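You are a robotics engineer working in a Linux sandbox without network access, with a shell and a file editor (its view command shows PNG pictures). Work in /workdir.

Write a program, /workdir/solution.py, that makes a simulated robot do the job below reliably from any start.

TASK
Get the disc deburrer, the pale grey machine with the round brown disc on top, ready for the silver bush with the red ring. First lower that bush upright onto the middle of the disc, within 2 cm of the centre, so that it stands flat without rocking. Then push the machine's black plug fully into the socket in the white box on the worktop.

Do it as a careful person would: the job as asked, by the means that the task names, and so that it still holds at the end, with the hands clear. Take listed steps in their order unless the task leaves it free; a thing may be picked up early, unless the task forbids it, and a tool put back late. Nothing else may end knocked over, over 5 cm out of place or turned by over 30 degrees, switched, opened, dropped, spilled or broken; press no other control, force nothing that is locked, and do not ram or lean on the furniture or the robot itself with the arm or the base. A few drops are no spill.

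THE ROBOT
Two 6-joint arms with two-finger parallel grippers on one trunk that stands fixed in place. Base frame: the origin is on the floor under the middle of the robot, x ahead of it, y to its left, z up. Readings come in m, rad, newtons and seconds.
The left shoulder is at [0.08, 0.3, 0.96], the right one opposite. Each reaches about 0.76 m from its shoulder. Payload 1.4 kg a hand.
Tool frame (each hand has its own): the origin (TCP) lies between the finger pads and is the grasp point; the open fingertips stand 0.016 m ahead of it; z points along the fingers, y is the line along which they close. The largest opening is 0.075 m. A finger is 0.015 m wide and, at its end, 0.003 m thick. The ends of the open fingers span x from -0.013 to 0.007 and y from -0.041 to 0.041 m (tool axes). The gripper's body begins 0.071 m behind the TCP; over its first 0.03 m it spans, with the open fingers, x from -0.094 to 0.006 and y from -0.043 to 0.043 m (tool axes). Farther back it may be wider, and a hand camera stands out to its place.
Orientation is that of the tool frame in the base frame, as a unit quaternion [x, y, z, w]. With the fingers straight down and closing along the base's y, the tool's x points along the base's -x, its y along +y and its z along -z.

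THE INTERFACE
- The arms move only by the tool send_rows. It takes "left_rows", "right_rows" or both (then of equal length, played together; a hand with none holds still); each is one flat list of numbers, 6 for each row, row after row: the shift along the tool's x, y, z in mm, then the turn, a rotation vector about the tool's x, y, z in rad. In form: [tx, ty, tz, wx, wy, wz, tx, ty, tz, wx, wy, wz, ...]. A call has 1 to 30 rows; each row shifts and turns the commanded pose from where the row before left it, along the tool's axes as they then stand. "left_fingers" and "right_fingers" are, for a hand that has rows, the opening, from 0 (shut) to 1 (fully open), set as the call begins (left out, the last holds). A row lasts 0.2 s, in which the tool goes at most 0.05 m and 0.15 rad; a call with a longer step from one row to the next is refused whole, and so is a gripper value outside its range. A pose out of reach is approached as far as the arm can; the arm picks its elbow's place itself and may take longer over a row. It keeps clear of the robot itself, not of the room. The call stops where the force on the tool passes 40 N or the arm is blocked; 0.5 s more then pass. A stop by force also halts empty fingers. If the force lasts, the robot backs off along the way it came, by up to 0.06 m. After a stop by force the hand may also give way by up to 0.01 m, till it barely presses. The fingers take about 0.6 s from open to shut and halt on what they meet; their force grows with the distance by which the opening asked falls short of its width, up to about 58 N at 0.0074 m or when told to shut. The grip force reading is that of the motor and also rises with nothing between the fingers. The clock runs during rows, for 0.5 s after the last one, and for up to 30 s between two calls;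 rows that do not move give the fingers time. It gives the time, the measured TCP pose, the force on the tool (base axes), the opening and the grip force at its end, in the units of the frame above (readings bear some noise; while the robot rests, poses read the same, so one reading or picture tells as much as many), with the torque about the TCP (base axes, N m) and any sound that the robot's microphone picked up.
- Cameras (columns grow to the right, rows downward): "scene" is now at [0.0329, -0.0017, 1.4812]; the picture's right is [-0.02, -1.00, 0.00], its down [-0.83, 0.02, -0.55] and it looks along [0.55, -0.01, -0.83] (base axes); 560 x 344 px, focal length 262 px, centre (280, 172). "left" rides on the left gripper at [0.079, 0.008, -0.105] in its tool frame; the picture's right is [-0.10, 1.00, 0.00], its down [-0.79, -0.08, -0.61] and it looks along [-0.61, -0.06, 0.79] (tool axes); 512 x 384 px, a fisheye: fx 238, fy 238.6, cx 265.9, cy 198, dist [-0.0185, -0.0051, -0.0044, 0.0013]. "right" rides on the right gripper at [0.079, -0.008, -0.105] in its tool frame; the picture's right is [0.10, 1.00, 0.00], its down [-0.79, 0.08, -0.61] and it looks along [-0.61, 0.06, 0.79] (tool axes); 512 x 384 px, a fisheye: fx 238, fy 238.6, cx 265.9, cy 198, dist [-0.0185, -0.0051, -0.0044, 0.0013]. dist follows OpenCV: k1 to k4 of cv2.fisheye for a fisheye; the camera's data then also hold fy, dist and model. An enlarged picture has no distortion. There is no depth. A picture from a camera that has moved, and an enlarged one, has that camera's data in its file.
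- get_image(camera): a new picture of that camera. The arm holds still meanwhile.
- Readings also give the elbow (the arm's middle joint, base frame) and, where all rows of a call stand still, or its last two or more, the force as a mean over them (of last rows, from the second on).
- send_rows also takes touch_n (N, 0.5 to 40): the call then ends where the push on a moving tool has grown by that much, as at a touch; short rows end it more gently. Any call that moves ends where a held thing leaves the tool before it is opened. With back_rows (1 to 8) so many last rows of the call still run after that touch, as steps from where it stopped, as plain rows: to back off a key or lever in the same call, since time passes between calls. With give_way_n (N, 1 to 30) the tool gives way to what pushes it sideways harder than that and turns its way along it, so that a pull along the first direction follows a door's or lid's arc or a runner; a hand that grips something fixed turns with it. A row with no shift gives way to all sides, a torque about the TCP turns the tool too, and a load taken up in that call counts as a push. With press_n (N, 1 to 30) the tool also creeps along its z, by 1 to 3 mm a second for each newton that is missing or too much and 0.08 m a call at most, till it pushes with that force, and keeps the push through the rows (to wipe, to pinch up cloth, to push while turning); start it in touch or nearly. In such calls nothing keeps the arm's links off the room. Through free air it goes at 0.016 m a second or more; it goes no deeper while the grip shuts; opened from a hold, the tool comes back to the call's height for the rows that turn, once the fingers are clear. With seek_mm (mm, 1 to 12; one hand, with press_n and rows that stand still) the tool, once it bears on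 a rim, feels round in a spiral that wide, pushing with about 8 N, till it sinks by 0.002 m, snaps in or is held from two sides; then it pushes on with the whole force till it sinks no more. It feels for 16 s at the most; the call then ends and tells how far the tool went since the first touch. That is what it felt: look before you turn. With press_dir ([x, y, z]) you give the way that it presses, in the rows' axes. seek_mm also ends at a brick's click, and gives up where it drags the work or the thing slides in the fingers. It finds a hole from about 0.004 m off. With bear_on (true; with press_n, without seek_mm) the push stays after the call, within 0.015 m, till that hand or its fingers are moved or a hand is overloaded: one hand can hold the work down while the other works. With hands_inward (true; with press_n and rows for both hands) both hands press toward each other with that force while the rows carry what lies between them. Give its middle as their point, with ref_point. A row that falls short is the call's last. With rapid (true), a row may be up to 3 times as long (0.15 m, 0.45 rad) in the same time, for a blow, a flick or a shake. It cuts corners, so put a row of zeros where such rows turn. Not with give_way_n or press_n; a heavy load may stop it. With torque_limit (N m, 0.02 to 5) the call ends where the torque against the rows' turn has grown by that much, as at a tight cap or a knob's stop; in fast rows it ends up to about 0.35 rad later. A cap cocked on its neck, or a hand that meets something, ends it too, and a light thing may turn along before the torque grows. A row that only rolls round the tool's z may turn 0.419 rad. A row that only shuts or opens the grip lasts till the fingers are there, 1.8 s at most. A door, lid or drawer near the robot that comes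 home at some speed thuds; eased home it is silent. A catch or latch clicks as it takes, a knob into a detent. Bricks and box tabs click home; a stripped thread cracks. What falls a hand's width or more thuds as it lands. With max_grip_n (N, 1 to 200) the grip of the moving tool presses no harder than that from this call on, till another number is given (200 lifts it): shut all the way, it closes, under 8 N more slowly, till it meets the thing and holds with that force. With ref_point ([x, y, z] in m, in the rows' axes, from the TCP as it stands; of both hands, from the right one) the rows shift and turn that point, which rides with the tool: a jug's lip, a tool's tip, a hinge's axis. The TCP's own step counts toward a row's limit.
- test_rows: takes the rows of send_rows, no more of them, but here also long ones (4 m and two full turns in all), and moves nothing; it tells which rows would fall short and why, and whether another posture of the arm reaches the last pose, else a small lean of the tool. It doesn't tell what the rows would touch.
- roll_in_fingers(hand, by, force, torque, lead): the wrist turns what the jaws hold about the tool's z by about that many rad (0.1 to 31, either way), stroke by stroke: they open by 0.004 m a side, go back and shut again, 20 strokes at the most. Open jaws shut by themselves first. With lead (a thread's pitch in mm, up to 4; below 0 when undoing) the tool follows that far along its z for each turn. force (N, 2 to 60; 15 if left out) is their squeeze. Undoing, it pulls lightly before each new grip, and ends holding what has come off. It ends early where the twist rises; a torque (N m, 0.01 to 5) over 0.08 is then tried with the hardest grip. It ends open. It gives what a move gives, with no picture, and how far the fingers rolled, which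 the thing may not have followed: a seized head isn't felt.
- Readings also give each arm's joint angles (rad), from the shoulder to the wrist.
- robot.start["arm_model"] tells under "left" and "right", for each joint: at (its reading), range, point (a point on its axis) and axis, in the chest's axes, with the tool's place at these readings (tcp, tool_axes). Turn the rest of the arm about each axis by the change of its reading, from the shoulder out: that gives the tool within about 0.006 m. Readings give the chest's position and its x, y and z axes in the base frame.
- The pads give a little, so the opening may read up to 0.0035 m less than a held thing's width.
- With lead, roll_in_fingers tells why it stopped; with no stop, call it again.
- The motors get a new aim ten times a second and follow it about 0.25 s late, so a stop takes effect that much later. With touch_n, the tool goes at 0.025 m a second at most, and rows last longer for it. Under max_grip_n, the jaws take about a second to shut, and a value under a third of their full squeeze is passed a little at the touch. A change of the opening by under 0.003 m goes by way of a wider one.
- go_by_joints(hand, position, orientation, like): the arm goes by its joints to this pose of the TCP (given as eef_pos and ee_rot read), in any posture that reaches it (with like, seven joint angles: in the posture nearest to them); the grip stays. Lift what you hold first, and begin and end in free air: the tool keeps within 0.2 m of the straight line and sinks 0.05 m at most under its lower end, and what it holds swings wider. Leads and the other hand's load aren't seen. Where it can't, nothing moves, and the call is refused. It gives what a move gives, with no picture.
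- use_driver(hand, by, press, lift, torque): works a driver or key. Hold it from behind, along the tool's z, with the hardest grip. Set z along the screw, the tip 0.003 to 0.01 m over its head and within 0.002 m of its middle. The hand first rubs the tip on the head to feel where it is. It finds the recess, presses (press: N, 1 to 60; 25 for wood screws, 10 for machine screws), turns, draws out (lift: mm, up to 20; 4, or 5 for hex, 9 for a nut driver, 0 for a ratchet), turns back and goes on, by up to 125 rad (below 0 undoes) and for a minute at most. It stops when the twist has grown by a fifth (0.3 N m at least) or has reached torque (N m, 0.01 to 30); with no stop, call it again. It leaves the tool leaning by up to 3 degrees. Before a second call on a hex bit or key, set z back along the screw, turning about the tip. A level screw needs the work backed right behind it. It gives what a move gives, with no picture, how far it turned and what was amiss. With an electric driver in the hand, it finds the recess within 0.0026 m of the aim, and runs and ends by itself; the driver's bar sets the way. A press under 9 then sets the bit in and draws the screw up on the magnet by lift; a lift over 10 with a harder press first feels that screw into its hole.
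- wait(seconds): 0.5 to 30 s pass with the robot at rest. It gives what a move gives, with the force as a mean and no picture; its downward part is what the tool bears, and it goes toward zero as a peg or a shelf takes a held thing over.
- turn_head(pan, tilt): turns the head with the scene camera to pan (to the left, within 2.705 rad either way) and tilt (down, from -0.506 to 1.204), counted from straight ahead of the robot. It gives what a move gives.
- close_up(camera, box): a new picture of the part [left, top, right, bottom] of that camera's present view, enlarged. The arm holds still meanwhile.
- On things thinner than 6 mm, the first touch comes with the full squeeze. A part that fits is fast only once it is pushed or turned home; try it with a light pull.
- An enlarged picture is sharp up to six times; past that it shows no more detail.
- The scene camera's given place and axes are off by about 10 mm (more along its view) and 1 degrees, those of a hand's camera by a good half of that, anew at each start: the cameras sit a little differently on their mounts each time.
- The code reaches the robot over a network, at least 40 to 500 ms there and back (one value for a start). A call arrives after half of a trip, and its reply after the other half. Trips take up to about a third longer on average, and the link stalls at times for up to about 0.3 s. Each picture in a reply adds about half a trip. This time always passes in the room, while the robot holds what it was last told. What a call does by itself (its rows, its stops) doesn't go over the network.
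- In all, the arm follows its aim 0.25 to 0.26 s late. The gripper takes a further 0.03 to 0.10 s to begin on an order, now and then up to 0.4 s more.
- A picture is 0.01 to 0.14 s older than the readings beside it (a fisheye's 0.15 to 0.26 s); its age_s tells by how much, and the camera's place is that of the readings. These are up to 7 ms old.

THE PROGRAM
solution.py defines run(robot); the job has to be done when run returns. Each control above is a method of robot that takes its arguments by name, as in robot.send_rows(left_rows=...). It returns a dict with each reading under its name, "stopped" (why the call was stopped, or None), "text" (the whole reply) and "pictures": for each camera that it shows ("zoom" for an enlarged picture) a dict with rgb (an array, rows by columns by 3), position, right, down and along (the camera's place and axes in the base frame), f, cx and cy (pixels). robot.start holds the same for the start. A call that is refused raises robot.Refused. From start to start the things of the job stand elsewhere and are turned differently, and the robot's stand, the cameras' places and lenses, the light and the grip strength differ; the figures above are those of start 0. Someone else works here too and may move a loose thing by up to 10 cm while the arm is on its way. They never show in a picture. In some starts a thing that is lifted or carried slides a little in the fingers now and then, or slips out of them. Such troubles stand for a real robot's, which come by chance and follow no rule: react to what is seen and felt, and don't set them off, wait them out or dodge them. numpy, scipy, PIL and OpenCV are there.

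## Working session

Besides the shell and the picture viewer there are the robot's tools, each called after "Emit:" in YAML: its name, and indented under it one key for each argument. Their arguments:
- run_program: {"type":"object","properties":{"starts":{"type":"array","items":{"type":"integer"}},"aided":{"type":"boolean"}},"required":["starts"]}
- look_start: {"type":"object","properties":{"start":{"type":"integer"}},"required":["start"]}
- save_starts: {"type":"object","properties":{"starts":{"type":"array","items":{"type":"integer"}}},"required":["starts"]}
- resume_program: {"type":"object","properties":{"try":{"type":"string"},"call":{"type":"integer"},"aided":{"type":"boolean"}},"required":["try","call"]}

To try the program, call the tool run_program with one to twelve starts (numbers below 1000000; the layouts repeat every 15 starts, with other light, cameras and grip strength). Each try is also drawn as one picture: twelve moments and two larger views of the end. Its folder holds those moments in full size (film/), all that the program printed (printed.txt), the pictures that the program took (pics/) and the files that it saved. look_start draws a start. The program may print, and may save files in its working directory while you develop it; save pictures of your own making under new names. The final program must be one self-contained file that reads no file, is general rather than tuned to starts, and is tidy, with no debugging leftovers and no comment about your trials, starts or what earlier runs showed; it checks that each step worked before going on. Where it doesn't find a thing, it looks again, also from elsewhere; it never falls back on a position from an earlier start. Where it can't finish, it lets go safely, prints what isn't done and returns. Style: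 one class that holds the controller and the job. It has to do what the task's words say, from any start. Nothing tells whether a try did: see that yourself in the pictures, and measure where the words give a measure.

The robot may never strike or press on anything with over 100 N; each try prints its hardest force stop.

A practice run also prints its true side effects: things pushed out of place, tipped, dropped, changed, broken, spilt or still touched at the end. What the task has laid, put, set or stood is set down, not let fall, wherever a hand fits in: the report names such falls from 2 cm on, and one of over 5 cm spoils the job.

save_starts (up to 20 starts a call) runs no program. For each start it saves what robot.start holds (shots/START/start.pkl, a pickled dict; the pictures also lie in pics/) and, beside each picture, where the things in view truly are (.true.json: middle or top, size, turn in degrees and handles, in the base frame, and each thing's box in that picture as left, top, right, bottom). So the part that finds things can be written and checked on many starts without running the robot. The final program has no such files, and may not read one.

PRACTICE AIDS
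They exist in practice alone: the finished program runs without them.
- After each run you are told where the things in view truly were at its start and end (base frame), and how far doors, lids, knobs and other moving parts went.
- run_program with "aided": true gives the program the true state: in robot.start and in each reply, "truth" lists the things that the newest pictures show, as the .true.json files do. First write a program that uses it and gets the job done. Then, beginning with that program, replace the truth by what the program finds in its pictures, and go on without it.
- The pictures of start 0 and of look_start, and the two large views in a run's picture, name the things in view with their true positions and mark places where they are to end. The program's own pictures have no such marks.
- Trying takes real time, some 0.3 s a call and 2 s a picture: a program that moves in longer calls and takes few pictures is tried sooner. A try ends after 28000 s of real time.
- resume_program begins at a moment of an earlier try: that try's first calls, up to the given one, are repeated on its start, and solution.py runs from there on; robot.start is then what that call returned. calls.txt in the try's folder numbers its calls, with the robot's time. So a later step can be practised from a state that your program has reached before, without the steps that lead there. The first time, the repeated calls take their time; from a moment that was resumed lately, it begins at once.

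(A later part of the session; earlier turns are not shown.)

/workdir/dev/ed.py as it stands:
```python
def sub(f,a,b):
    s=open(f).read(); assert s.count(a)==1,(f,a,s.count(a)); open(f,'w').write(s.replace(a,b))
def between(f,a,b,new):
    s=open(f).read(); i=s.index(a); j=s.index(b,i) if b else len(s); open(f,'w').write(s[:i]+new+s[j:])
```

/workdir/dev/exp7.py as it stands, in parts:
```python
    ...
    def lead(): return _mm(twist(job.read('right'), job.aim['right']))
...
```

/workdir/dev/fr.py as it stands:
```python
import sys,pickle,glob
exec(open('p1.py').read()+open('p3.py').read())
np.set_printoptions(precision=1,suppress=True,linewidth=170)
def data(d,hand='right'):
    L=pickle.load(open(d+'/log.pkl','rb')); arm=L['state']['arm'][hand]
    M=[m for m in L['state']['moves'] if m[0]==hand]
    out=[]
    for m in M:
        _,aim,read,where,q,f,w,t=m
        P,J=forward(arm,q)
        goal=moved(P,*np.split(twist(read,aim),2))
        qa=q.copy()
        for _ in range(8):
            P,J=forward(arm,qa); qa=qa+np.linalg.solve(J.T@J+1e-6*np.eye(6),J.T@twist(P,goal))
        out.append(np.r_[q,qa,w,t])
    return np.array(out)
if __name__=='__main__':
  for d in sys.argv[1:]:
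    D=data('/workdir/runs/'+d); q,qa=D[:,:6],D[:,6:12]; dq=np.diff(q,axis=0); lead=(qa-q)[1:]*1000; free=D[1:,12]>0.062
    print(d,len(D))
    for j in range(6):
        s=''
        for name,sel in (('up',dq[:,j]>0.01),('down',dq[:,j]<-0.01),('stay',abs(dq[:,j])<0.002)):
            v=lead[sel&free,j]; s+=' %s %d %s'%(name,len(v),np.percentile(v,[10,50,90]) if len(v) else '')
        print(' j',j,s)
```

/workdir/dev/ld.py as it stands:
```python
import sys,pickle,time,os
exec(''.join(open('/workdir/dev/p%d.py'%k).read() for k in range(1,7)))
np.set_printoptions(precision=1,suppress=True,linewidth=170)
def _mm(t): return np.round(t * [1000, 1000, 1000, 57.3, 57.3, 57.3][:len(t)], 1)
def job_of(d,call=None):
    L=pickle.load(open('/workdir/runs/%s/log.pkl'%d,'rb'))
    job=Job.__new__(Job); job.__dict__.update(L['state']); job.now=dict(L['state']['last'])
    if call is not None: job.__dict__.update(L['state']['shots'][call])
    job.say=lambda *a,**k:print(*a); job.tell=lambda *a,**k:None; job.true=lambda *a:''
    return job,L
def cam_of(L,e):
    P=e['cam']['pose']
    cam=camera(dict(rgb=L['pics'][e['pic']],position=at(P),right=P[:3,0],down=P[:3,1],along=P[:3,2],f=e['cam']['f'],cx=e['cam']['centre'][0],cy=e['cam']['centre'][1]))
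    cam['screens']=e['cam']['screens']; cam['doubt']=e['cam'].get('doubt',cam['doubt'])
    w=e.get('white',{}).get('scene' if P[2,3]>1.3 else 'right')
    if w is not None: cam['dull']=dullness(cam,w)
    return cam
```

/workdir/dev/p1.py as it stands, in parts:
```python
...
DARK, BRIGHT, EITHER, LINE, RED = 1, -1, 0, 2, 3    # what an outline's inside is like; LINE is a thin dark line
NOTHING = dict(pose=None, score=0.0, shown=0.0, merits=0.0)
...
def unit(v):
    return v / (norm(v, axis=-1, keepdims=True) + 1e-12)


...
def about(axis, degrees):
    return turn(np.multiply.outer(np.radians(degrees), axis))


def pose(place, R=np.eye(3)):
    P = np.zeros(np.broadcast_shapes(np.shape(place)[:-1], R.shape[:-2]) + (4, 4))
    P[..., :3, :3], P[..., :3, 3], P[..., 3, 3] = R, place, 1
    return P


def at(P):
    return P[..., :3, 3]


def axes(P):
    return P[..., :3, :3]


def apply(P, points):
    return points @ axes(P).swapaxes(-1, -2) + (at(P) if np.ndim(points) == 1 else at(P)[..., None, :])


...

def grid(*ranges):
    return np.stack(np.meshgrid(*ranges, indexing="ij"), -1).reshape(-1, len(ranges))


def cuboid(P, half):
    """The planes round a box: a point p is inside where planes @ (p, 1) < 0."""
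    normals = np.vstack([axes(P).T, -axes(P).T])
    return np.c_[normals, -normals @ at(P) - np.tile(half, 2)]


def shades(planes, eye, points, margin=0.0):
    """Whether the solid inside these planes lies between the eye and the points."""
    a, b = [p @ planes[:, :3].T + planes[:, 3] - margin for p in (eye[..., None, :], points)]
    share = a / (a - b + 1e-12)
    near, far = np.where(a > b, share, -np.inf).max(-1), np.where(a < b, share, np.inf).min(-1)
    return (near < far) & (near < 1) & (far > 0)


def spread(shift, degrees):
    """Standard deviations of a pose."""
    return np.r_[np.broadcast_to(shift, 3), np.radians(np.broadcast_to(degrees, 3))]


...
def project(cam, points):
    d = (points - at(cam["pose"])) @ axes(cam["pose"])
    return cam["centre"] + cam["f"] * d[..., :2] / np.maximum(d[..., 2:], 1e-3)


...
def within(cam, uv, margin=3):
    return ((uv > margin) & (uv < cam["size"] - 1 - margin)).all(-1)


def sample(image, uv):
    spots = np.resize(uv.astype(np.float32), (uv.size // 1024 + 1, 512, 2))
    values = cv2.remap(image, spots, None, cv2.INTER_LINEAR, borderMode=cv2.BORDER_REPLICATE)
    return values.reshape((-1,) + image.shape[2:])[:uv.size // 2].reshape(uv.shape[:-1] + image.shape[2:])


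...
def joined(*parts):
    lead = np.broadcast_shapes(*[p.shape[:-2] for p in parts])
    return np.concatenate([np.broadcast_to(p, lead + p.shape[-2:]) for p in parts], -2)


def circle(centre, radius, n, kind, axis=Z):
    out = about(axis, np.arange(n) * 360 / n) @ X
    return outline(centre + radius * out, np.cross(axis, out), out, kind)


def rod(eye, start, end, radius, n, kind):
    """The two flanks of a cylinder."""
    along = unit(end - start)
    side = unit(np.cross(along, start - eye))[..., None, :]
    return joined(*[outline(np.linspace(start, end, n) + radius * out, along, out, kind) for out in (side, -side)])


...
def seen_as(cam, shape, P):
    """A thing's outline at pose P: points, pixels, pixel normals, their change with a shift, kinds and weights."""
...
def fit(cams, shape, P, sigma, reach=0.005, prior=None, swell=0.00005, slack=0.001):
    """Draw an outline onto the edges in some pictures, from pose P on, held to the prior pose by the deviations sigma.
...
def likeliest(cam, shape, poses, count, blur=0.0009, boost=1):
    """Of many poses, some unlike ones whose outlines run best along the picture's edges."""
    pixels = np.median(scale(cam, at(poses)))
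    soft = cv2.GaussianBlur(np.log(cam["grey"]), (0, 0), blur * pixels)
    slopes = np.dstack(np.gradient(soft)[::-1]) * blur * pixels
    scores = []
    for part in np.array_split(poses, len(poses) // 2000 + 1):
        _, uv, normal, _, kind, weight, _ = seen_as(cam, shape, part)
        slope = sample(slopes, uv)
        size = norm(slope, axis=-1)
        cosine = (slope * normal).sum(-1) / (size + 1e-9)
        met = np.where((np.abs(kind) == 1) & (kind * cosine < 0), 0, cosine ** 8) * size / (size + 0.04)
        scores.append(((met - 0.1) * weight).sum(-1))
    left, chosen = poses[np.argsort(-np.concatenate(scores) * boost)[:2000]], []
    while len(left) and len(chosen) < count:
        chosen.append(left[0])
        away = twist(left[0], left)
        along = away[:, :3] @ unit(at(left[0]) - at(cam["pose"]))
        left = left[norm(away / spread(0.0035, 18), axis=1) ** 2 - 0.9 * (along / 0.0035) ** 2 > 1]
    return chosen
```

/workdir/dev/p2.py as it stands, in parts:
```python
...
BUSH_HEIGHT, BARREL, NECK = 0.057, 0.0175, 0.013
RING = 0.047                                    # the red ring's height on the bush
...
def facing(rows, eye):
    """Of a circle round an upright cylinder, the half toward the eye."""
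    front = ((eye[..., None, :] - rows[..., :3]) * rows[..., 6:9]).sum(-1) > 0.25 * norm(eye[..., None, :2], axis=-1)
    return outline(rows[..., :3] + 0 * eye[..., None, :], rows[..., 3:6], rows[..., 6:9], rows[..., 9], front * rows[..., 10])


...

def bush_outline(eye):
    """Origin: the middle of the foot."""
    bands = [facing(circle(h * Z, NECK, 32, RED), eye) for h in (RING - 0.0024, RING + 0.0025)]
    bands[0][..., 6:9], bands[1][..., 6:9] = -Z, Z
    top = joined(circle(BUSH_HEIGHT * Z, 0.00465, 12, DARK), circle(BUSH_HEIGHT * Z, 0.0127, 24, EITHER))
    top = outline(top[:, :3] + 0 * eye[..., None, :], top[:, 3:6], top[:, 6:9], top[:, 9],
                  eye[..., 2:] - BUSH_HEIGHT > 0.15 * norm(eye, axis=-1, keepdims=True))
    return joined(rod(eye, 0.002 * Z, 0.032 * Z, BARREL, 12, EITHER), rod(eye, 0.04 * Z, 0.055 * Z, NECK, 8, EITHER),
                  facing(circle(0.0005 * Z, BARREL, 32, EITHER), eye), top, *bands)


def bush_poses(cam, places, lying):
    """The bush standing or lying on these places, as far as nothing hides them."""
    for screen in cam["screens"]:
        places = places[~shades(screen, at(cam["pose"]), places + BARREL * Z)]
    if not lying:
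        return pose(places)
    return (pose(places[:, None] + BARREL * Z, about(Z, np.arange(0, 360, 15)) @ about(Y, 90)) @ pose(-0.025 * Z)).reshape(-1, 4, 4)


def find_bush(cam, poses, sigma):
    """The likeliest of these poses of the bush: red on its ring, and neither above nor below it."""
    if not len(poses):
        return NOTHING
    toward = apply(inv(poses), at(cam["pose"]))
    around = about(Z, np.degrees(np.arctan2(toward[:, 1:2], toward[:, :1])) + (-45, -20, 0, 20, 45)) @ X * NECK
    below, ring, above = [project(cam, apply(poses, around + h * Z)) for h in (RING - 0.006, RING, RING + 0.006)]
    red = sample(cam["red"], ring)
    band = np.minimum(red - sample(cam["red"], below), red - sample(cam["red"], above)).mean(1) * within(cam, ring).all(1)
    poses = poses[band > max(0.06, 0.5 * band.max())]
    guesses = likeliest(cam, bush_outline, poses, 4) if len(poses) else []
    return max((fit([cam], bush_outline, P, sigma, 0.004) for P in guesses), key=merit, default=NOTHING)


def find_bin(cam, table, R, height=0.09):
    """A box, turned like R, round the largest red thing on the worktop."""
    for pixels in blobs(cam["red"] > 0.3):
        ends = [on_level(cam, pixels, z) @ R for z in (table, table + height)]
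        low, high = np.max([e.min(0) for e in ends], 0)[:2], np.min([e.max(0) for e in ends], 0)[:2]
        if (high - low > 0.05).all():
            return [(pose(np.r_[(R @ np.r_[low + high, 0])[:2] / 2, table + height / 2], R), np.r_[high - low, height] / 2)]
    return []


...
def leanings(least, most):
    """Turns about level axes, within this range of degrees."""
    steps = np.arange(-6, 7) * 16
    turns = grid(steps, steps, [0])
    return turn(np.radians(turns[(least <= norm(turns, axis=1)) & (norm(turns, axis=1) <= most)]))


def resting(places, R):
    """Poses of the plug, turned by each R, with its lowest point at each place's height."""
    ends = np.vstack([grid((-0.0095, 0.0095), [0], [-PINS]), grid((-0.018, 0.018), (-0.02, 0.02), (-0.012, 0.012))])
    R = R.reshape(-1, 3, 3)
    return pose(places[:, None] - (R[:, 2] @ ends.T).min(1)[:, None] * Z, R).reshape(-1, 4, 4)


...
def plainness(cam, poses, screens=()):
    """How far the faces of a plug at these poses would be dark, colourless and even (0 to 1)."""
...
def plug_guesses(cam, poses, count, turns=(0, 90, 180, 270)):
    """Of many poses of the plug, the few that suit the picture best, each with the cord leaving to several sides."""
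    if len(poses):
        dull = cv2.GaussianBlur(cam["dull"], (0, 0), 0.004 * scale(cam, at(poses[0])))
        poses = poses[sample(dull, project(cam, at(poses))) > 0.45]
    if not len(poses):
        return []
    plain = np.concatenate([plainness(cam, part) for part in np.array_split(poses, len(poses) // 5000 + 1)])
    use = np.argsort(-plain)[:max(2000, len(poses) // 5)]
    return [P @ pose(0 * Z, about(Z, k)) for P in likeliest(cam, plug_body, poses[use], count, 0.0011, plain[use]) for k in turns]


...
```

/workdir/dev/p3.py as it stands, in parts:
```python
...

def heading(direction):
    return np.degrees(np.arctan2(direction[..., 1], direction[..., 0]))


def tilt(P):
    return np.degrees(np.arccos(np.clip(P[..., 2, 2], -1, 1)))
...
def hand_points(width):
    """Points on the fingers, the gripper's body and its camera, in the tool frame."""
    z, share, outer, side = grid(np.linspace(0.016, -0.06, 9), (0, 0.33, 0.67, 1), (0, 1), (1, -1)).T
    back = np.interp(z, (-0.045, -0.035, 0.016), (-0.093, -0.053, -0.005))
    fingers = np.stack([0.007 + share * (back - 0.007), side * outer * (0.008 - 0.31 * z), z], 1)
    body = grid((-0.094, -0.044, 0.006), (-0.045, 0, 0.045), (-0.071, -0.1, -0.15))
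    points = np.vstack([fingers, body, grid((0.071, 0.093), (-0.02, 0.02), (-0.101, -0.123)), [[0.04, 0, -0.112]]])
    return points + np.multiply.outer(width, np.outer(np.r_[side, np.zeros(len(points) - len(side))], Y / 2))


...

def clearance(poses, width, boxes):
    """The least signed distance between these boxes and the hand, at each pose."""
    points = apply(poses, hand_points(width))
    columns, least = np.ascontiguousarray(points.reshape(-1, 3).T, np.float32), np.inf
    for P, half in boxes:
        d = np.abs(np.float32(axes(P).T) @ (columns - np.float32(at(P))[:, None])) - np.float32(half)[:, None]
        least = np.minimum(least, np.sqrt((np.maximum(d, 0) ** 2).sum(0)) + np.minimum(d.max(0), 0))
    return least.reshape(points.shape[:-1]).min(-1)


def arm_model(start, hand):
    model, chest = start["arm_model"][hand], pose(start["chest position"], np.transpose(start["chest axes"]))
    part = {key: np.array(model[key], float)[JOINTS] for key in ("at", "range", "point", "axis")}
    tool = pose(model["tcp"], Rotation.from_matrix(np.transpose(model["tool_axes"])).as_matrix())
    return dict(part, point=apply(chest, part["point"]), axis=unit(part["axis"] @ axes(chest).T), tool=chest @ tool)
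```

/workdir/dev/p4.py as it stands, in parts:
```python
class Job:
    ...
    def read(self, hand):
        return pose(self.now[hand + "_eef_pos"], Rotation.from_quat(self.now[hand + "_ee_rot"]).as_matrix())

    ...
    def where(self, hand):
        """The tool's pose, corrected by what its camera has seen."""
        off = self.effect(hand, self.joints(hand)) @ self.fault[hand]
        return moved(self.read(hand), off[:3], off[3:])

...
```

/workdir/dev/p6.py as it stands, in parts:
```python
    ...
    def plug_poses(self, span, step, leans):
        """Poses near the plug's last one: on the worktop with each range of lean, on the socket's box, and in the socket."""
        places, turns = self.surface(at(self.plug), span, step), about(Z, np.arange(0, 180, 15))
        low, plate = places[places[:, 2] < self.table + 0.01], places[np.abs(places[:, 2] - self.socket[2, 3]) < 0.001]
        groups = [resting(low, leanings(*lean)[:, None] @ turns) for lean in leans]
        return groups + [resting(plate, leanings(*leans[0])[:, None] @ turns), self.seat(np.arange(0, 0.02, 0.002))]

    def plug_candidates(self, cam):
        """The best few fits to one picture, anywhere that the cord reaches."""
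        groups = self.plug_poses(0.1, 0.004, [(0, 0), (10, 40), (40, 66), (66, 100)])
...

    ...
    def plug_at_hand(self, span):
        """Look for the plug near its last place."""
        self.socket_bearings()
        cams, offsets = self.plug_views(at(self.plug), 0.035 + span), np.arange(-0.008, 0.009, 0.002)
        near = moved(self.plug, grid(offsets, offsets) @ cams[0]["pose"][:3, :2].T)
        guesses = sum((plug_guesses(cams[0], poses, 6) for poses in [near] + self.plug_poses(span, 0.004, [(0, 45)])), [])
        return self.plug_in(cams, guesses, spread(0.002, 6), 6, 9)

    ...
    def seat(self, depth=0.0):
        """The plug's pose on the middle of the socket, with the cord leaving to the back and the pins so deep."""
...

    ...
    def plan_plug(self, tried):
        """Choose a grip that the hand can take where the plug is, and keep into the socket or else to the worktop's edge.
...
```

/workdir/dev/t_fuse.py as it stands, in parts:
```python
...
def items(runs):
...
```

```bash
cd /workdir/dev; cat > fr2.py <<'E'
exec(open('fr.py').read().split("if __name__")[0])
import glob
for d in sorted(glob.glob('/workdir/runs/074_start*'))+['/workdir/runs/073_start5']:
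    try: D=data(d,sys.argv[1])
    except Exception as e: continue
    if len(D)<20: continue
    q,qa=D[:,:6],D[:,6:12]; dq=np.diff(q,axis=0); da=np.diff(qa,axis=0); lead=(qa-q)
    free=(np.abs(lead[:,[0,4,5]]).max(1)<0.03)&(np.abs(lead).max(1)<0.06); small=(np.abs(da).max(1)<0.25)&free[1:]&free[:-1]
    res=[];err=[]
    for j in range(6):
        best=[]
        for dl in np.arange(0.001,0.03,0.001):
            s=0;e=[]
            for k in range(len(da)):
                s2=np.clip(s+da[k,j]/dl,-1,1); pred=da[k,j]-(s2-s)*dl; s=s2
                if small[k]: e.append(pred-dq[k,j])
            best.append((np.mean(np.abs(e)),dl))
        res.append(min(best)[1]*1000); err.append((min(best)[0]*1000,best[0][0]*1000))
    print(d[-11:],small.sum(),'delta',np.array(res),'err',np.array(err)[:,0],'none',np.array(err)[:,1])
E
OMP_NUM_THREADS=1 python3 fr2.py right; OMP_NUM_THREADS=1 python3 fr2.py left
```

```text
074_start31 15 delta [ 1. 12.  7.  5.  8.  8.] err [0.9 4.9 7.8 8.3 2.7 1.5] none [0.9 7.1 8.5 9.6 4.1 2.2]
074_start32 31 delta [ 9. 12. 13.  5.  3. 11.] err [1.5 7.4 8.3 7.9 2.9 1.8] none [ 2.   9.7 10.5  8.6  3.   2.3]
074_start33 40 delta [3. 9. 4. 3. 5. 3.] err [ 1.   7.4 13.2  9.6  4.3  2.8] none [ 1.4  8.8 13.6 10.   4.8  3.5]
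074_start34 33 delta [ 4. 12.  3.  1.  6.  6.] err [1.2 5.  8.9 7.5 2.7 1.4] none [1.5 7.1 9.  7.5 3.4 2.1]
074_start36 52 delta [ 3. 29.  8.  4.  6.  4.] err [1.1 5.2 8.5 8.6 3.2 1.8] none [1.2 9.4 9.1 9.1 4.2 2.3]
074_start37 33 delta [13. 16.  7.  3. 11.  6.] err [ 0.9  7.3 10.5  9.4  1.6  1.2] none [ 1.   8.9 11.4  9.8  2.9  1.7]
074_start39 22 delta [ 3. 25.  6.  1.  4.  3.] err [ 1.6  7.9  8.8 11.3  5.5  3.4] none [ 1.9 11.4  9.4 11.3  5.6  3.9]
074_start43 63 delta [ 3.  6. 10.  5.  5.  2.] err [ 1.3  8.8 12.1 11.1  3.9  2.7] none [ 1.5  9.4 12.9 11.8  4.5  2.8]
/073_start5 115 delta [ 6. 10.  4.  4.  5.  4.] err [ 1.5  8.3 15.5 11.8  3.4  2.6] none [ 1.8 10.3 15.9 12.2  4.2  2.9]
074_start31 31 delta [ 3. 16. 14. 14.  7.  6.] err [1.1 2.7 5.8 5.3 2.3 1.1] none [1.3 4.3 6.6 8.  3.2 2. ]
074_start32 23 delta [ 4. 16. 10. 11.  2.  6.] err [0.9 1.8 2.2 6.9 2.3 0.9] none [1.1 5.3 3.3 8.3 2.7 2.6]
074_start33 22 delta [ 3. 14.  4.  9.  2.  4.] err [1.  1.3 3.9 5.1 2.5 2. ] none [1.  2.9 4.6 8.4 2.6 2.7]
074_start34 21 delta [ 3. 14.  3. 20.  5.  3.] err [1.1 1.6 4.8 7.5 2.1 2.2] none [1.2 3.8 5.2 8.7 2.7 2.8]
074_start36 39 delta [ 4. 13.  3. 10.  4.  6.] err [1.3 2.8 4.5 6.2 1.5 1.4] none [1.6 4.3 4.8 8.2 2.7 2.2]
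074_start37 26 delta [4. 9. 6. 8. 3. 5.] err [1.5 2.3 4.6 4.5 1.7 0.7] none [1.8 4.5 5.4 5.7 2.3 2.1]
074_start39 21 delta [ 2.  5.  5.  3.  2. 12.] err [0.7 3.7 7.4 7.9 1.7 1. ] none [0.8 4.6 8.  8.2 1.9 1.3]
074_start40 29 delta [ 9. 23.  7. 11. 11. 13.] err [2.5 4.8 8.8 9.  3.8 3.8] none [ 2.6  5.9  9.9 10.4  7.6  4.6]
074_start43 30 delta [ 5. 28. 10.  5.  7.  4.] err [1.  2.6 4.2 4.9 1.9 1.1] none [1.6 4.4 5.4 6.1 2.9 1.6]
```

```bash
cd /workdir/dev; python3 - <<'E'
exec(open('fr.py').read().split("if __name__")[0])
np.set_printoptions(precision=0,suppress=True,linewidth=170)
for d,a,b in (('073_start5',70,125),('073_start5',345,380),('074_start43',505,520),('074_start43',822,837),('074_start34',150,235)):
    D=data('/workdir/runs/'+d); print(d)
    for k in range(1,len(D)):
        if a<D[k,13]<b: print('%.1f'%D[k,13],'dcmd',((D[k,6:12]-D[k-1,6:12])*1000)[1:4].astype(int),'dq',((D[k,:6]-D[k-1,:6])*1000)[1:4].astype(int),'lead',((D[k,6:12]-D[k,:6])*1000).astype(int),'el %.2f'%D[k,2])
E
```

```text
073_start5
76.3 dcmd [ 200   -9 -633] dq [ 187  -19 -632] lead [ 3  6  4 -1  7  3] el 0.70
77.6 dcmd [ 9 -9 10] dq [7 3 8] lead [ 4  8 -7  1  6  3] el 0.70
97.4 dcmd [ 4 -5  4] dq [2 0 0] lead [  3  10 -12   6   6   4] el 0.70
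100.2 dcmd [  75 -106   70] dq [  84 -139   88] lead [ -5   1  19 -11 -11   3] el 0.56
102.0 dcmd [-15  56 -35] dq [ 10  43 -26] lead [ -4 -24  33 -21  -9   1] el 0.61
103.5 dcmd [-23  17 -14] dq [-10  16 -16] lead [ -2 -37  35 -18  -6   0] el 0.62
113.7 dcmd [ 37 -68  55] dq [ -7 -33  32] lead [-3  6  0  4 -5 -2] el 0.59
116.1 dcmd [ 55 -68  44] dq [  77 -109   71] lead [ -2 -14  40 -22  -2  -3] el 0.48
118.4 dcmd [ -7  54 -41] dq [ -6  79 -54] lead [ -2 -16  16 -10   0  -2] el 0.56
119.7 dcmd [-9  5 -9] dq [-7  9 -7] lead [ -2 -18  12 -13   0  -1] el 0.57
120.9 dcmd [  1 -11   1] dq [ -6  16 -17] lead [ -1 -10 -15   5   2  -1] el 0.58
122.4 dcmd [  5 -22  17] dq [  2 -38  19] lead [ 0 -7  0  3  3 -1] el 0.55
073_start5
350.6 dcmd [-3  9 -6] dq [ 2 -2  2] lead [  2  13 -12  10 -11  -9] el 0.94
355.0 dcmd [ 191 -332  201] dq [ 199 -351  209] lead [ 1  5  5  2 -8 -9] el 0.59
356.7 dcmd [ -7  31 -20] dq [  0  49 -25] lead [  1  -2 -11   6  -7  -8] el 0.64
358.1 dcmd [-9 -5 -3] dq [-24  49 -42] lead [  1  11 -65  45  -4  -9] el 0.69
369.7 dcmd [  71 -127   44] dq [  68 -176   72] lead [  4  14 -17  16   0  -2] el 0.51
371.4 dcmd [ 9 18 -2] dq [ 8 22 -7] lead [  5  15 -20  21   2   1] el 0.53
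372.9 dcmd [ -2  19 -13] dq [  2  25 -11] lead [  6  11 -26  18   3   4] el 0.56
374.3 dcmd [  0 -14   2] dq [ 5 -9 -7] lead [  5   5 -31  28   5   1] el 0.55
376.1 dcmd [ 29 -31 -19] dq [  8   2 -33] lead [  4  26 -65  42   4  -4] el 0.55
377.5 dcmd [  3   3 -10] dq [  5 -16  -2] lead [  3  24 -45  34   1  -5] el 0.53
378.8 dcmd [ 8 -4  6] dq [ 2  9 -4] lead [  3  31 -59  45  -2  -8] el 0.54
074_start43
506.1 dcmd [ 5  1 47] dq [-6 -3  7] lead [  3  25   2 100 -13   5] el 0.50
512.1 dcmd [ 7  8 28] dq [12 28 20] lead [  4  20 -17 109  -6   3] el 0.52
513.5 dcmd [-4 -3 -6] dq [-10 -11 -22] lead [  5  26 -10 124  -6   3] el 0.51
514.6 dcmd [11 -6 22] dq [16  2 18] lead [  5  21 -18 128  -4   0] el 0.52
515.8 dcmd [-16  20 -12] dq [ -5  -7 -10] lead [  6  10   9 126  -2   8] el 0.51
517.1 dcmd [-5 12  4] dq [3 7 8] lead [  7   1  15 122  -3  14] el 0.52
519.1 dcmd [-13  47 -33] dq [-28  51  26] lead [ 6 15 10 62 -3 13] el 0.57
074_start43
823.0 dcmd [  1 -10  -4] dq [-4 -6 -4] lead [ -5  45 -57  62 -14  13] el 0.54
829.2 dcmd [ 4  3 -4] dq [ 2 18  8] lead [ -5  47 -72  48 -10   6] el 0.56
830.6 dcmd [ -1  -4 -20] dq [-10  -2  -6] lead [ -5  56 -74  34  -8   2] el 0.56
831.8 dcmd [  4   0 -15] dq [-2 20  0] lead [ -5  62 -95  19  -5   3] el 0.58
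833.0 dcmd [  0  -3 -25] dq [-12  26 -35] lead [  -5   74 -125   29   -3    0] el 0.60
834.2 dcmd [-16  28 -26] dq [ -4 -23   0] lead [ -5  62 -74   2  -4   3] el 0.58
836.4 dcmd [ -7  34 -23] dq [10  7 -2] lead [ -5  45 -47 -19  -6   1] el 0.59
074_start34
165.8 dcmd [-5  2 -2] dq [ 3 -5  4] lead [0 0 0 0 0 3] el 1.14
171.4 dcmd [ 420 -432 -325] dq [ 410 -423 -333] lead [ 2 11 -7  7  5  6] el 0.72
192.1 dcmd [ 2 -7  5] dq [ 2 -4  1] lead [  1  12 -10  11   4   6] el 0.71
194.0 dcmd [26  9 13] dq [27 -2 18] lead [ 2 11  0  7  5  5] el 0.71
195.5 dcmd [ -1  28 -20] dq [  2  35 -18] lead [ 4  7 -5  4  6  4] el 0.74
196.8 dcmd [ -8  15 -18] dq [ 1 -1 -8] lead [ 4 -1 11 -6  5  3] el 0.74
207.3 dcmd [-15  61 -48] dq [  0  57 -41] lead [  5 -16  15 -13   7   3] el 0.80
208.6 dcmd [-15  19 -22] dq [ -5  15 -20] lead [  4 -27  19 -15   4   2] el 0.82
209.9 dcmd [-10   4  -3] dq [-11   5  -3] lead [  5 -26  18 -15   5   1] el 0.82
211.4 dcmd [  1  33 -31] dq [ -7  45 -40] lead [  5 -17   7  -7   2   1] el 0.87
212.7 dcmd [ 6  0 -2] dq [ -2  18 -14] lead [  4  -9 -10   3   2   2] el 0.89
216.6 dcmd [ 1 -3  0] dq [-1 -4  3] lead [ 3 -7 -9  0 -1  0] el 0.88
220.3 dcmd [  29 -213  194] dq [  32 -213  225] lead [ -4 -11  -8 -31   1  -5] el 0.67
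230.5 dcmd [   6 -126  131] dq [  10 -100  118] lead [  3 -14 -35 -17  21  -5] el 0.57
231.8 dcmd [-5 -1 35] dq [ 11 -35  47] lead [  1 -30   0 -29  16   6] el 0.53
```

```bash
cd /workdir/dev; cat > t_prof.py <<'E'
exec(open('/workdir/dev/ld.py').read())
import cProfile,pstats,tracemalloc,resource
job,L=job_of(sys.argv[1] if len(sys.argv)>1 else '074_start34')
e=[e for e in L['log'] if e['tag']=='head' and e['fn']=='find_plug'][0]
cam=cam_of(L,e); job.plug=pose(at(job.socket)+[0.06,-0.01,0])
def prof(name,f):
    p=cProfile.Profile(); t=time.time(); r=p.runcall(f); print('==',name,'%.1f s'%(time.time()-t),'rss %.0f'%(resource.getrusage(resource.RUSAGE_SELF).ru_maxrss/1e3))
    s=pstats.Stats(p).stats
    for k,v in sorted(s.items(),key=lambda kv:-kv[1][3])[1:15]: print('   %-22s n %6d own %.2f cum %.2f'%(k[2][:22],v[0],v[2],v[3]))
    return r
fits=prof('cand',lambda:job.plug_candidates(cam)); job.plug=fits[0]['pose']
prof('plan',lambda:job.plan_plug([]))
E
OMP_NUM_THREADS=1 python3 t_prof.py
```

```text
== cand 30.7 s rss 603
   plug_candidates        n      1 own 0.00 cum 30.66
   <built-in method built n   1695 own 0.01 cum 24.11
   <genexpr>              n      7 own 0.00 cum 23.77
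   plug_guesses           n      6 own 0.03 cum 23.77
   shades                 n   7585 own 6.49 cum 18.37
   plainness              n    244 own 0.36 cum 13.98
   <method 'reduce' of 'n n 122189 own 13.35 cum 13.35
   seen_as                n    910 own 0.41 cum 13.14
   likeliest              n      5 own 0.58 cum 9.69
   find_plug              n      1 own 0.00 cum 6.51
   fit                    n    121 own 0.24 cum 6.39
   <method 'max' of 'nump n  18505 own 0.02 cum 5.96
   <method 'min' of 'nump n   7590 own 0.01 cum 5.95
   _amax                  n  18505 own 0.01 cum 5.94
plan e -1 kind (0, 0) lean 35 yaw 0 roll -5 az -1 open 50 slant 0.1 gap 5.6 pads 0.4 seat 0.0 cost 1.07 [-0.   3.4  7.1]
== plan 8.2 s rss 879
   plan_plug              n      1 own 0.01 cum 8.17
   reachable              n      4 own 0.00 cum 5.07
   feasible               n      4 own 0.01 cum 5.06
   solve                  n      4 own 0.56 cum 4.89
   forward                n     77 own 1.49 cum 2.72
   crowding               n      5 own 0.00 cum 2.47
   clearance              n      6 own 1.40 cum 2.47
   misfit                 n      2 own 0.00 cum 1.80
   resting                n      1 own 0.00 cum 1.62
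   twist                  n     78 own 0.90 cum 1.20
   apply                  n   1767 own 0.90 cum 0.90
   solve                  n     72 own 0.52 cum 0.53
   pad_cost               n    324 own 0.03 cum 0.46
   turn                   n   3856 own 0.43 cum 0.45
```

```bash
cd /workdir/dev; mkdir -p old/v74; cp p?.py devtail.py old/v74/; cat t_h.py; cat benchh.py; python3 - <<'E'
from ed import *
between('p1.py','def shades(','def spread(','''def shades(planes, eye, points, margin=0.0):
    """Whether the solid inside these planes lies between the eye and the points."""
    a, b = [(np.tensordot(planes[:, :3], p, (1, -1)).T + planes[:, 3] - margin).T
            for p in np.broadcast_arrays(eye[..., None, :], points)]
    share = a / (a - b + 1e-12)
    return np.where(a > b, share, 0).max(0, initial=0) < np.where(a < b, share, 1).min(0, initial=1)


def in_parts(function, items, size=2000):
    """function(items), worked out piece by piece to spare memory."""
    return np.concatenate([function(part) for part in np.array_split(items, len(items) // size + 1)])


''')
E
python3 - <<'E'
import numpy as np,time
exec(open('/workdir/dev/old/v74/p1.py').read()); old=shades
exec(open('/workdir/dev/p1.py').read())
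def s2(planes, eye, points, margin=0.0):
    shape=np.broadcast_shapes(eye[..., None, :].shape, points.shape)[:-1]
    a, b = [np.float32(planes[:, :3] @ p.reshape(-1, 3).T + planes[:, 3:] - margin).reshape((-1,) + (1,) * (len(shape) + 1 - p.ndim) + p.shape[:-1]) for p in (eye[..., None, :], points)]
    share = a / (a - b + 1e-12)
    return (share * (a > b)).max(0) < np.where(a < b, share, 1).min(0, initial=1)
def s3(planes, eye, points, margin=0.0):
    a, b = [np.float32(np.moveaxis(p @ planes[:, :3].T + planes[:, 3] - margin,-1,0),order='C') if 0 else np.ascontiguousarray(np.moveaxis(p @ planes[:, :3].T + (planes[:, 3] - margin),-1,0),np.float32) for p in (eye[..., None, :]+0*points[...,:1,:], points)]
    share = a / (a - b + 1e-12)
    return (share * (a > b)).max(0) < np.where(a < b, share, 1).min(0, initial=1)
pl=cuboid(pose([0.1,0,0.1]),(.03,.03,.03)); r=np.random.default_rng(0)
for shape,es in (((2000,60,3),(3,)),((150,3),(3,)),((500,60,3),(500,3))):
    pts=r.normal(size=shape)*.1; eye=np.array([.3,0,.4])+r.normal(size=es)*.01
    for f in (old,shades,s2,s3):
        t=time.time()
        for _ in range(20): o=f(pl,eye,pts)
        print(f.__name__,shape,'%.2f ms'%((time.time()-t)*50),(o!=old(pl,eye,pts)).sum())
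E
```

```text
exec(open('/workdir/dev/show.py').read().split("if __name__")[0])
exec(open('/workdir/dev/p4.py').read()+open('/workdir/dev/p5.py').read()+open('/workdir/dev/p6.py').read())
def _mm(t): return np.round(t * [1000, 1000, 1000, 57.3, 57.3, 57.3][:len(t)], 1)
B=pickle.load(open('benchh.pkl','rb'))
def one(k):
    o=B[k]; t0=time.time()
    job=Job.__new__(Job); job.socket,job.boxes,job.table=o['socket'],o['boxes'],o['table']
    cam=camof(dict(pics=[o['pic']]),dict(pic=0,cam=o['cam'])); cam['dull']=dullness(cam,plate_colour(cam,job.socket)); cam['screens']=job.screens('socket','case')
    job.plug=pose(at(job.socket)+[0.06,-0.01,0]); true=at(job.socket)+o['rel']+0.008*Z
    fits=job.plug_candidates(cam)
    miss=[norm(project(cam,at(f['pose']))-project(cam,true))/scale(cam,true)*1000 for f in fits]
    dy=[(heading(f['pose'][:3,0])-o['yaw']+180)%360-180 for f in fits]; dt=[tilt(f['pose'])-o['tilt'] for f in fits]
    good=[i for i in range(len(fits)) if miss[i]<9 and (abs(dy[i])<15 or o['tilt']>55) and abs(dt[i])<15]
    return k,o['run'],o['tilt'],good[:1],time.time()-t0,'%.0f mm yaw %.0f tilt %.0f w%.0f'%(miss[0],dy[0],dt[0],fits[0]['worth']) if fits else ''
if __name__=='__main__':
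    from multiprocessing import Pool
    ks=[int(a) for a in sys.argv[1:]] or [k for k,o in enumerate(B) if o['tilt']>12 or k%3==0]
    with Pool(2) as p: R=p.map(one,ks,1)
    for r in R:
        if r[3]!=[0]: print(*r[:4],r[5])
    print(len(R),'first',sum(r[3]==[0] for r in R),'any',sum(bool(r[3]) for r in R),'t %.1f'%np.mean([r[4] for r in R]))
exec(open('/workdir/dev/show.py').read().split("if __name__")[0])
out=[]
for d in sorted(glob.glob('/workdir/runs/0[4-9]*_start*')):
    if int(os.path.basename(d)[:3])<46 or not os.path.exists(d+'/log.pkl'): continue
    try: L=pickle.load(open(d+'/log.pkl','rb'))
    except Exception: continue
    S=L['state']; seen=set(); last=None
    if 'socket' not in S or 'T0' not in S or 'socket' not in S['T0']: continue
    for e in L['log']:
        if e['fn']!='find_plug' or e['tag']!='head' or e['pic'] in seen or L['pics'][e['pic']].shape[0]!=344: continue
        seen.add(e['pic']); T={t['name']:t for t in e['truth'] or []}
        if 'disc deburrer plug' not in T: continue
        t=T['disc deburrer plug']; ref=S['T0']['socket']['centre']; rel=np.array(t['centre'])-[ref[0],ref[1],0.909]
        cam=camof(L,e); w=560/scale(cam,at(S['socket']))
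        if w<0.25 or (last is not None and norm(rel-last)<0.004): continue
        last=rel
        out.append(dict(run=os.path.basename(d),pic=L['pics'][e['pic']],cam=e['cam'],rel=rel,yaw=t.get('yaw'),tilt=t.get('tilt'),socket=S['socket'],boxes=S['boxes'],table=S['table']))
pickle.dump(out,open('benchh.pkl','wb')); print(len(out))
for o in out:
    if (o['tilt'] or 0)>12 or o['rel'][2]>-0.01: print(o['run'],(o['rel']*1000).round(),o['yaw'],o['tilt'])
shades (2000, 60, 3) 20.76 ms 0
shades (2000, 60, 3) 8.75 ms 0
s2 (2000, 60, 3) 3.94 ms 0
s3 (2000, 60, 3) 5.12 ms 0
shades (150, 3) 0.04 ms 0
shades (150, 3) 0.04 ms 0
s2 (150, 3) 0.03 ms 0
s3 (150, 3) 0.03 ms 0
shades (500, 60, 3) 4.22 ms 0
shades (500, 60, 3) 1.27 ms 0
s2 (500, 60, 3) 0.82 ms 0
s3 (500, 60, 3) 1.05 ms 0
```

```bash
cd /workdir/dev; python3 - <<'E'
from ed import *
between('p1.py','def shades(','def in_parts(','''def shades(planes, eye, points, margin=0.0):
    """Whether the solid inside these planes lies between the eye and the points."""
    eye = eye[..., None, :] + 0 * points[..., :1, :]
    start, way = [np.moveaxis(v, -1, 0).astype(np.float32, order="C")
                  for v in (margin - eye @ planes[:, :3].T - planes[:, 3], (points - eye) @ planes[:, :3].T)]
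    share = start / (way + 1e-12)
    return (share * (way < 0)).max(0, initial=0) < np.where(way < 0, 1, share).min(0, initial=1)


''')
between('p1.py','''    scores = []
    for part in np.array_split(poses''','''    while len(left)''','''
    def score(part):
        _, uv, normal, _, kind, weight, _ = seen_as(cam, shape, part)
        slope = sample(slopes, uv)
        size = norm(slope, axis=-1)
        cosine = (slope * normal).sum(-1) / (size + 1e-9)
        met = np.where((np.abs(kind) == 1) & (kind * cosine < 0), 0, cosine ** 8) * size / (size + 0.04)
        return ((met - 0.1) * weight).sum(-1)

    left, chosen = poses[np.argsort(-in_parts(score, poses, 1000) * boost)[:2000]], []
''')
# bush
between('p2.py','def bush_outline(eye):','def bush_poses(','''def foot_on(eye):
    """Whether the bush's barrel hides its neck from this eye."""
    return unit(eye)[..., 2:] < -0.85


def bush_outline(eye):
    """Origin: the middle of the foot."""
    bands = [facing(circle(h * Z, NECK, 32, RED), eye) for h in (RING - 0.0024, RING + 0.0025)]
    bands[0][..., 6:9], bands[1][..., 6:9] = -Z, Z
    top, sole = [joined(circle(h * Z, 0.00465, 12, DARK), circle(h * Z, radius, n, EITHER)) + 0 * eye[..., None, :1]
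                 for h, radius, n in ((BUSH_HEIGHT, 0.0127, 24), (0.0005, BARREL, 32))]
    top[..., 10] = unit(eye - BUSH_HEIGHT * Z)[..., 2:] > 0.15
    sole[..., 10] = unit(eye)[..., 2:] < -0.15
    sole[..., 12:, 10] = np.maximum(sole[..., 12:, 10], facing(circle(0 * Z, BARREL, 32, EITHER), eye)[..., 10])
    upper = joined(rod(eye, 0.04 * Z, 0.055 * Z, NECK, 8, EITHER), top, *bands)
    upper[..., 10] *= ~foot_on(eye)
    return joined(rod(eye, 0.002 * Z, 0.032 * Z, BARREL, 12, EITHER), sole, upper)


''')
between('p2.py','def find_bush(','def find_bin(','''def ringed(cam, poses):
    """How much redder a bush at these poses would be on its ring than above and below it."""
    toward = apply(inv(poses), at(cam["pose"]))
    around = about(Z, heading(toward)[:, None] + (-45, -20, 0, 20, 45)) @ X * NECK
    below, ring, above = [project(cam, apply(poses, around + h * Z)) for h in (RING - 0.006, RING, RING + 0.006)]
    red = sample(cam["red"], ring)
    return np.minimum(red - sample(cam["red"], below), red - sample(cam["red"], above)).mean(1) * within(cam, ring).all(1)


def find_bush(cam, poses, sigma):
    """The likeliest of these poses of the bush."""
    if len(poses) and not foot_on(apply(inv(poses[::50]), at(cam["pose"]))).mean() > 0.5:
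        band = in_parts(lambda part: ringed(cam, part), poses)
        poses = poses[band > max(0.06, 0.5 * band.max())]
    guesses = likeliest(cam, bush_outline, poses, 4) if len(poses) else []
    return max((fit([cam], bush_outline, P, sigma, 0.004) for P in guesses), key=merit, default=NOTHING)


''')
sub('p2.py','''        poses = poses[sample(dull, project(cam, at(poses))) > 0.45]
    if not len(poses):
        return []
    plain = np.concatenate([plainness(cam, part) for part in np.array_split(poses, len(poses) // 5000 + 1)])
    use = np.argsort(-plain)[:max(2000, len(poses) // 5)]
''','''        use = np.flatnonzero(in_parts(lambda part: sample(dull, project(cam, at(part))), poses, 50000) > 0.45)
    if not len(poses) or not len(use):
        return []
    plain = np.zeros(len(poses))
    plain[use] = in_parts(lambda part: plainness(cam, poses[part]), use)
    use = use[np.argsort(-plain[use])[:max(2000, len(use) // 5)]]
''')
between('p3.py','def clearance(','def arm_model(','''def clearance(poses, width, boxes):
    """The least signed distance between these boxes and the hand, at each pose."""
    shape = np.broadcast_shapes(poses.shape[:-2], np.shape(width))
    poses, width = np.broadcast_to(poses, shape + (4, 4)).reshape(-1, 4, 4), np.broadcast_to(width, shape).ravel()

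    def gaps(part):
        columns, least = apply(poses[part], hand_points(width[part])).reshape(-1, 3).T.astype(np.float32, order="C"), np.inf
        for P, half in boxes:
            d = np.abs(np.float32(axes(P).T) @ (columns - np.float32(at(P))[:, None])) - np.float32(half)[:, None]
            least = np.minimum(least, np.sqrt((np.maximum(d, 0) ** 2).sum(0)) + np.minimum(d.max(0), 0))
        return least.reshape(len(part), -1).min(1)

    return in_parts(gaps, np.arange(len(poses)), 500).reshape(shape)


''')
sub('p3.py','''    points = np.vstack([fingers, body, grid((0.071, 0.093), (-0.02, 0.02), (-0.101, -0.123)), [[0.04, 0, -0.112]]])
''','''    eye = grid((0.069, 0.095), (-0.021, 0, 0.021), (-0.099, -0.125))
    points = np.vstack([fingers, body, eye, grid((0.025, 0.047), (-0.012, 0.012), [-0.112])])
''')
sub('p3.py','''def heading(direction):
    return np.degrees(np.arctan2(direction[..., 1], direction[..., 0]))


''','')
sub('p1.py','''def grid(*ranges):''','''def heading(direction):
    return np.degrees(np.arctan2(direction[..., 1], direction[..., 0]))


def grid(*ranges):''')
sub('p6.py','''        groups = [resting(low, leanings(*lean)[:, None] @ turns) for lean in leans]
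        return groups + [resting(plate, leanings(*leans[0])[:, None] @ turns), self.seat(np.arange(0, 0.02, 0.002))]
''','''        for lean in leans:
            yield resting(low, leanings(*lean)[:, None] @ turns)
        yield resting(plate, leanings(*leans[0])[:, None] @ turns)
        yield self.seat(np.arange(0, 0.02, 0.002))
''')
sub('p6.py','''[near] + self.plug_poses(span, 0.004, [(0, 45)]))''','''[near, *self.plug_poses(span, 0.004, [(0, 45)])])''')
E
cat dv.py | head -20; OMP_NUM_THREADS=1 python3 t_prof.py
```

```text
import os
import pickle, sys, time
exec(open('/workdir/dev/p1.py').read()); exec(open('/workdir/dev/p2.py').read()); exec(open('/workdir/dev/p3.py').read())
from ov import tile, gam
from data import truth, pics
np.set_printoptions(precision=2,suppress=True,linewidth=170)
def crop(rgb,cam,c,items,ppm=2.4,n=220,flip=False,g=0.7):
    u=project(cam,c); k=ppm*1000/scale(cam,c)
    M=np.array([[k,0,0],[0,k,0]],float)*(-1 if flip else 1); M[:,2]=n/2-M[:,:2]@u
    im=gam(cv2.warpAffine(rgb,M,(n,n),flags=cv2.INTER_CUBIC),g)
    for shape,P,col in items:
        _,uv,_,_,_,w,_=seen_as(cam,shape,P)
        for q in uv[w>0]@M[:,:2].T+M[:,2]:
            cv2.circle(im,tuple(int(round(x*16)) for x in q),10,col,-1,cv2.LINE_AA,4)
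    return im
def yaw(P): return np.degrees(np.arctan2(P[1,0],P[0,0]))
def tune(keys,items,shape,sigma,rounds=3,step=0.0008,reach=0.0015,steps={},**kw):
    """items: [cam,P]"""
    def ev(keep=False):
        tot=0
== cand 15.0 s rss 473
   plug_candidates        n      1 own 0.00 cum 15.01
   <built-in method built n   1695 own 0.01 cum 9.74
   <genexpr>              n      7 own 0.00 cum 9.46
   plug_guesses           n      6 own 0.01 cum 9.11
   in_parts               n     16 own 0.00 cum 9.00
   seen_as                n    972 own 0.37 cum 7.77
   find_plug              n      1 own 0.00 cum 5.55
   fit                    n    121 own 0.20 cum 5.43
   likeliest              n      5 own 0.01 cum 4.90
   score                  n    125 own 0.54 cum 4.83
   plainness              n    425 own 0.35 cum 4.15
   <lambda>               n    304 own 0.01 cum 4.09
   plug_body              n    972 own 0.15 cum 3.91
   shades                 n   8800 own 2.77 cum 3.69
plan e -1 kind (0, 0) lean 35 yaw 0 roll -5 az -1 open 50 slant 0.1 gap 5.6 pads 0.4 seat 0.0 cost 1.07 [-0.   3.4  7.1]
== plan 6.7 s rss 473
   plan_plug              n      1 own 0.01 cum 6.67
   reachable              n      4 own 0.00 cum 4.98
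   feasible               n      4 own 0.01 cum 4.97
   solve                  n      4 own 0.54 cum 4.80
   forward                n     77 own 1.54 cum 2.80
   misfit                 n      2 own 0.00 cum 1.52
   resting                n      1 own 0.00 cum 1.34
   twist                  n     78 own 0.83 cum 1.10
   clearance              n      6 own 0.00 cum 1.09
   crowding               n      5 own 0.00 cum 1.09
   in_parts               n      6 own 0.00 cum 1.09
   gaps                   n    217 own 0.61 cum 1.09
   apply                  n   1978 own 0.58 cum 0.59
   solve                  n     72 own 0.48 cum 0.48
```

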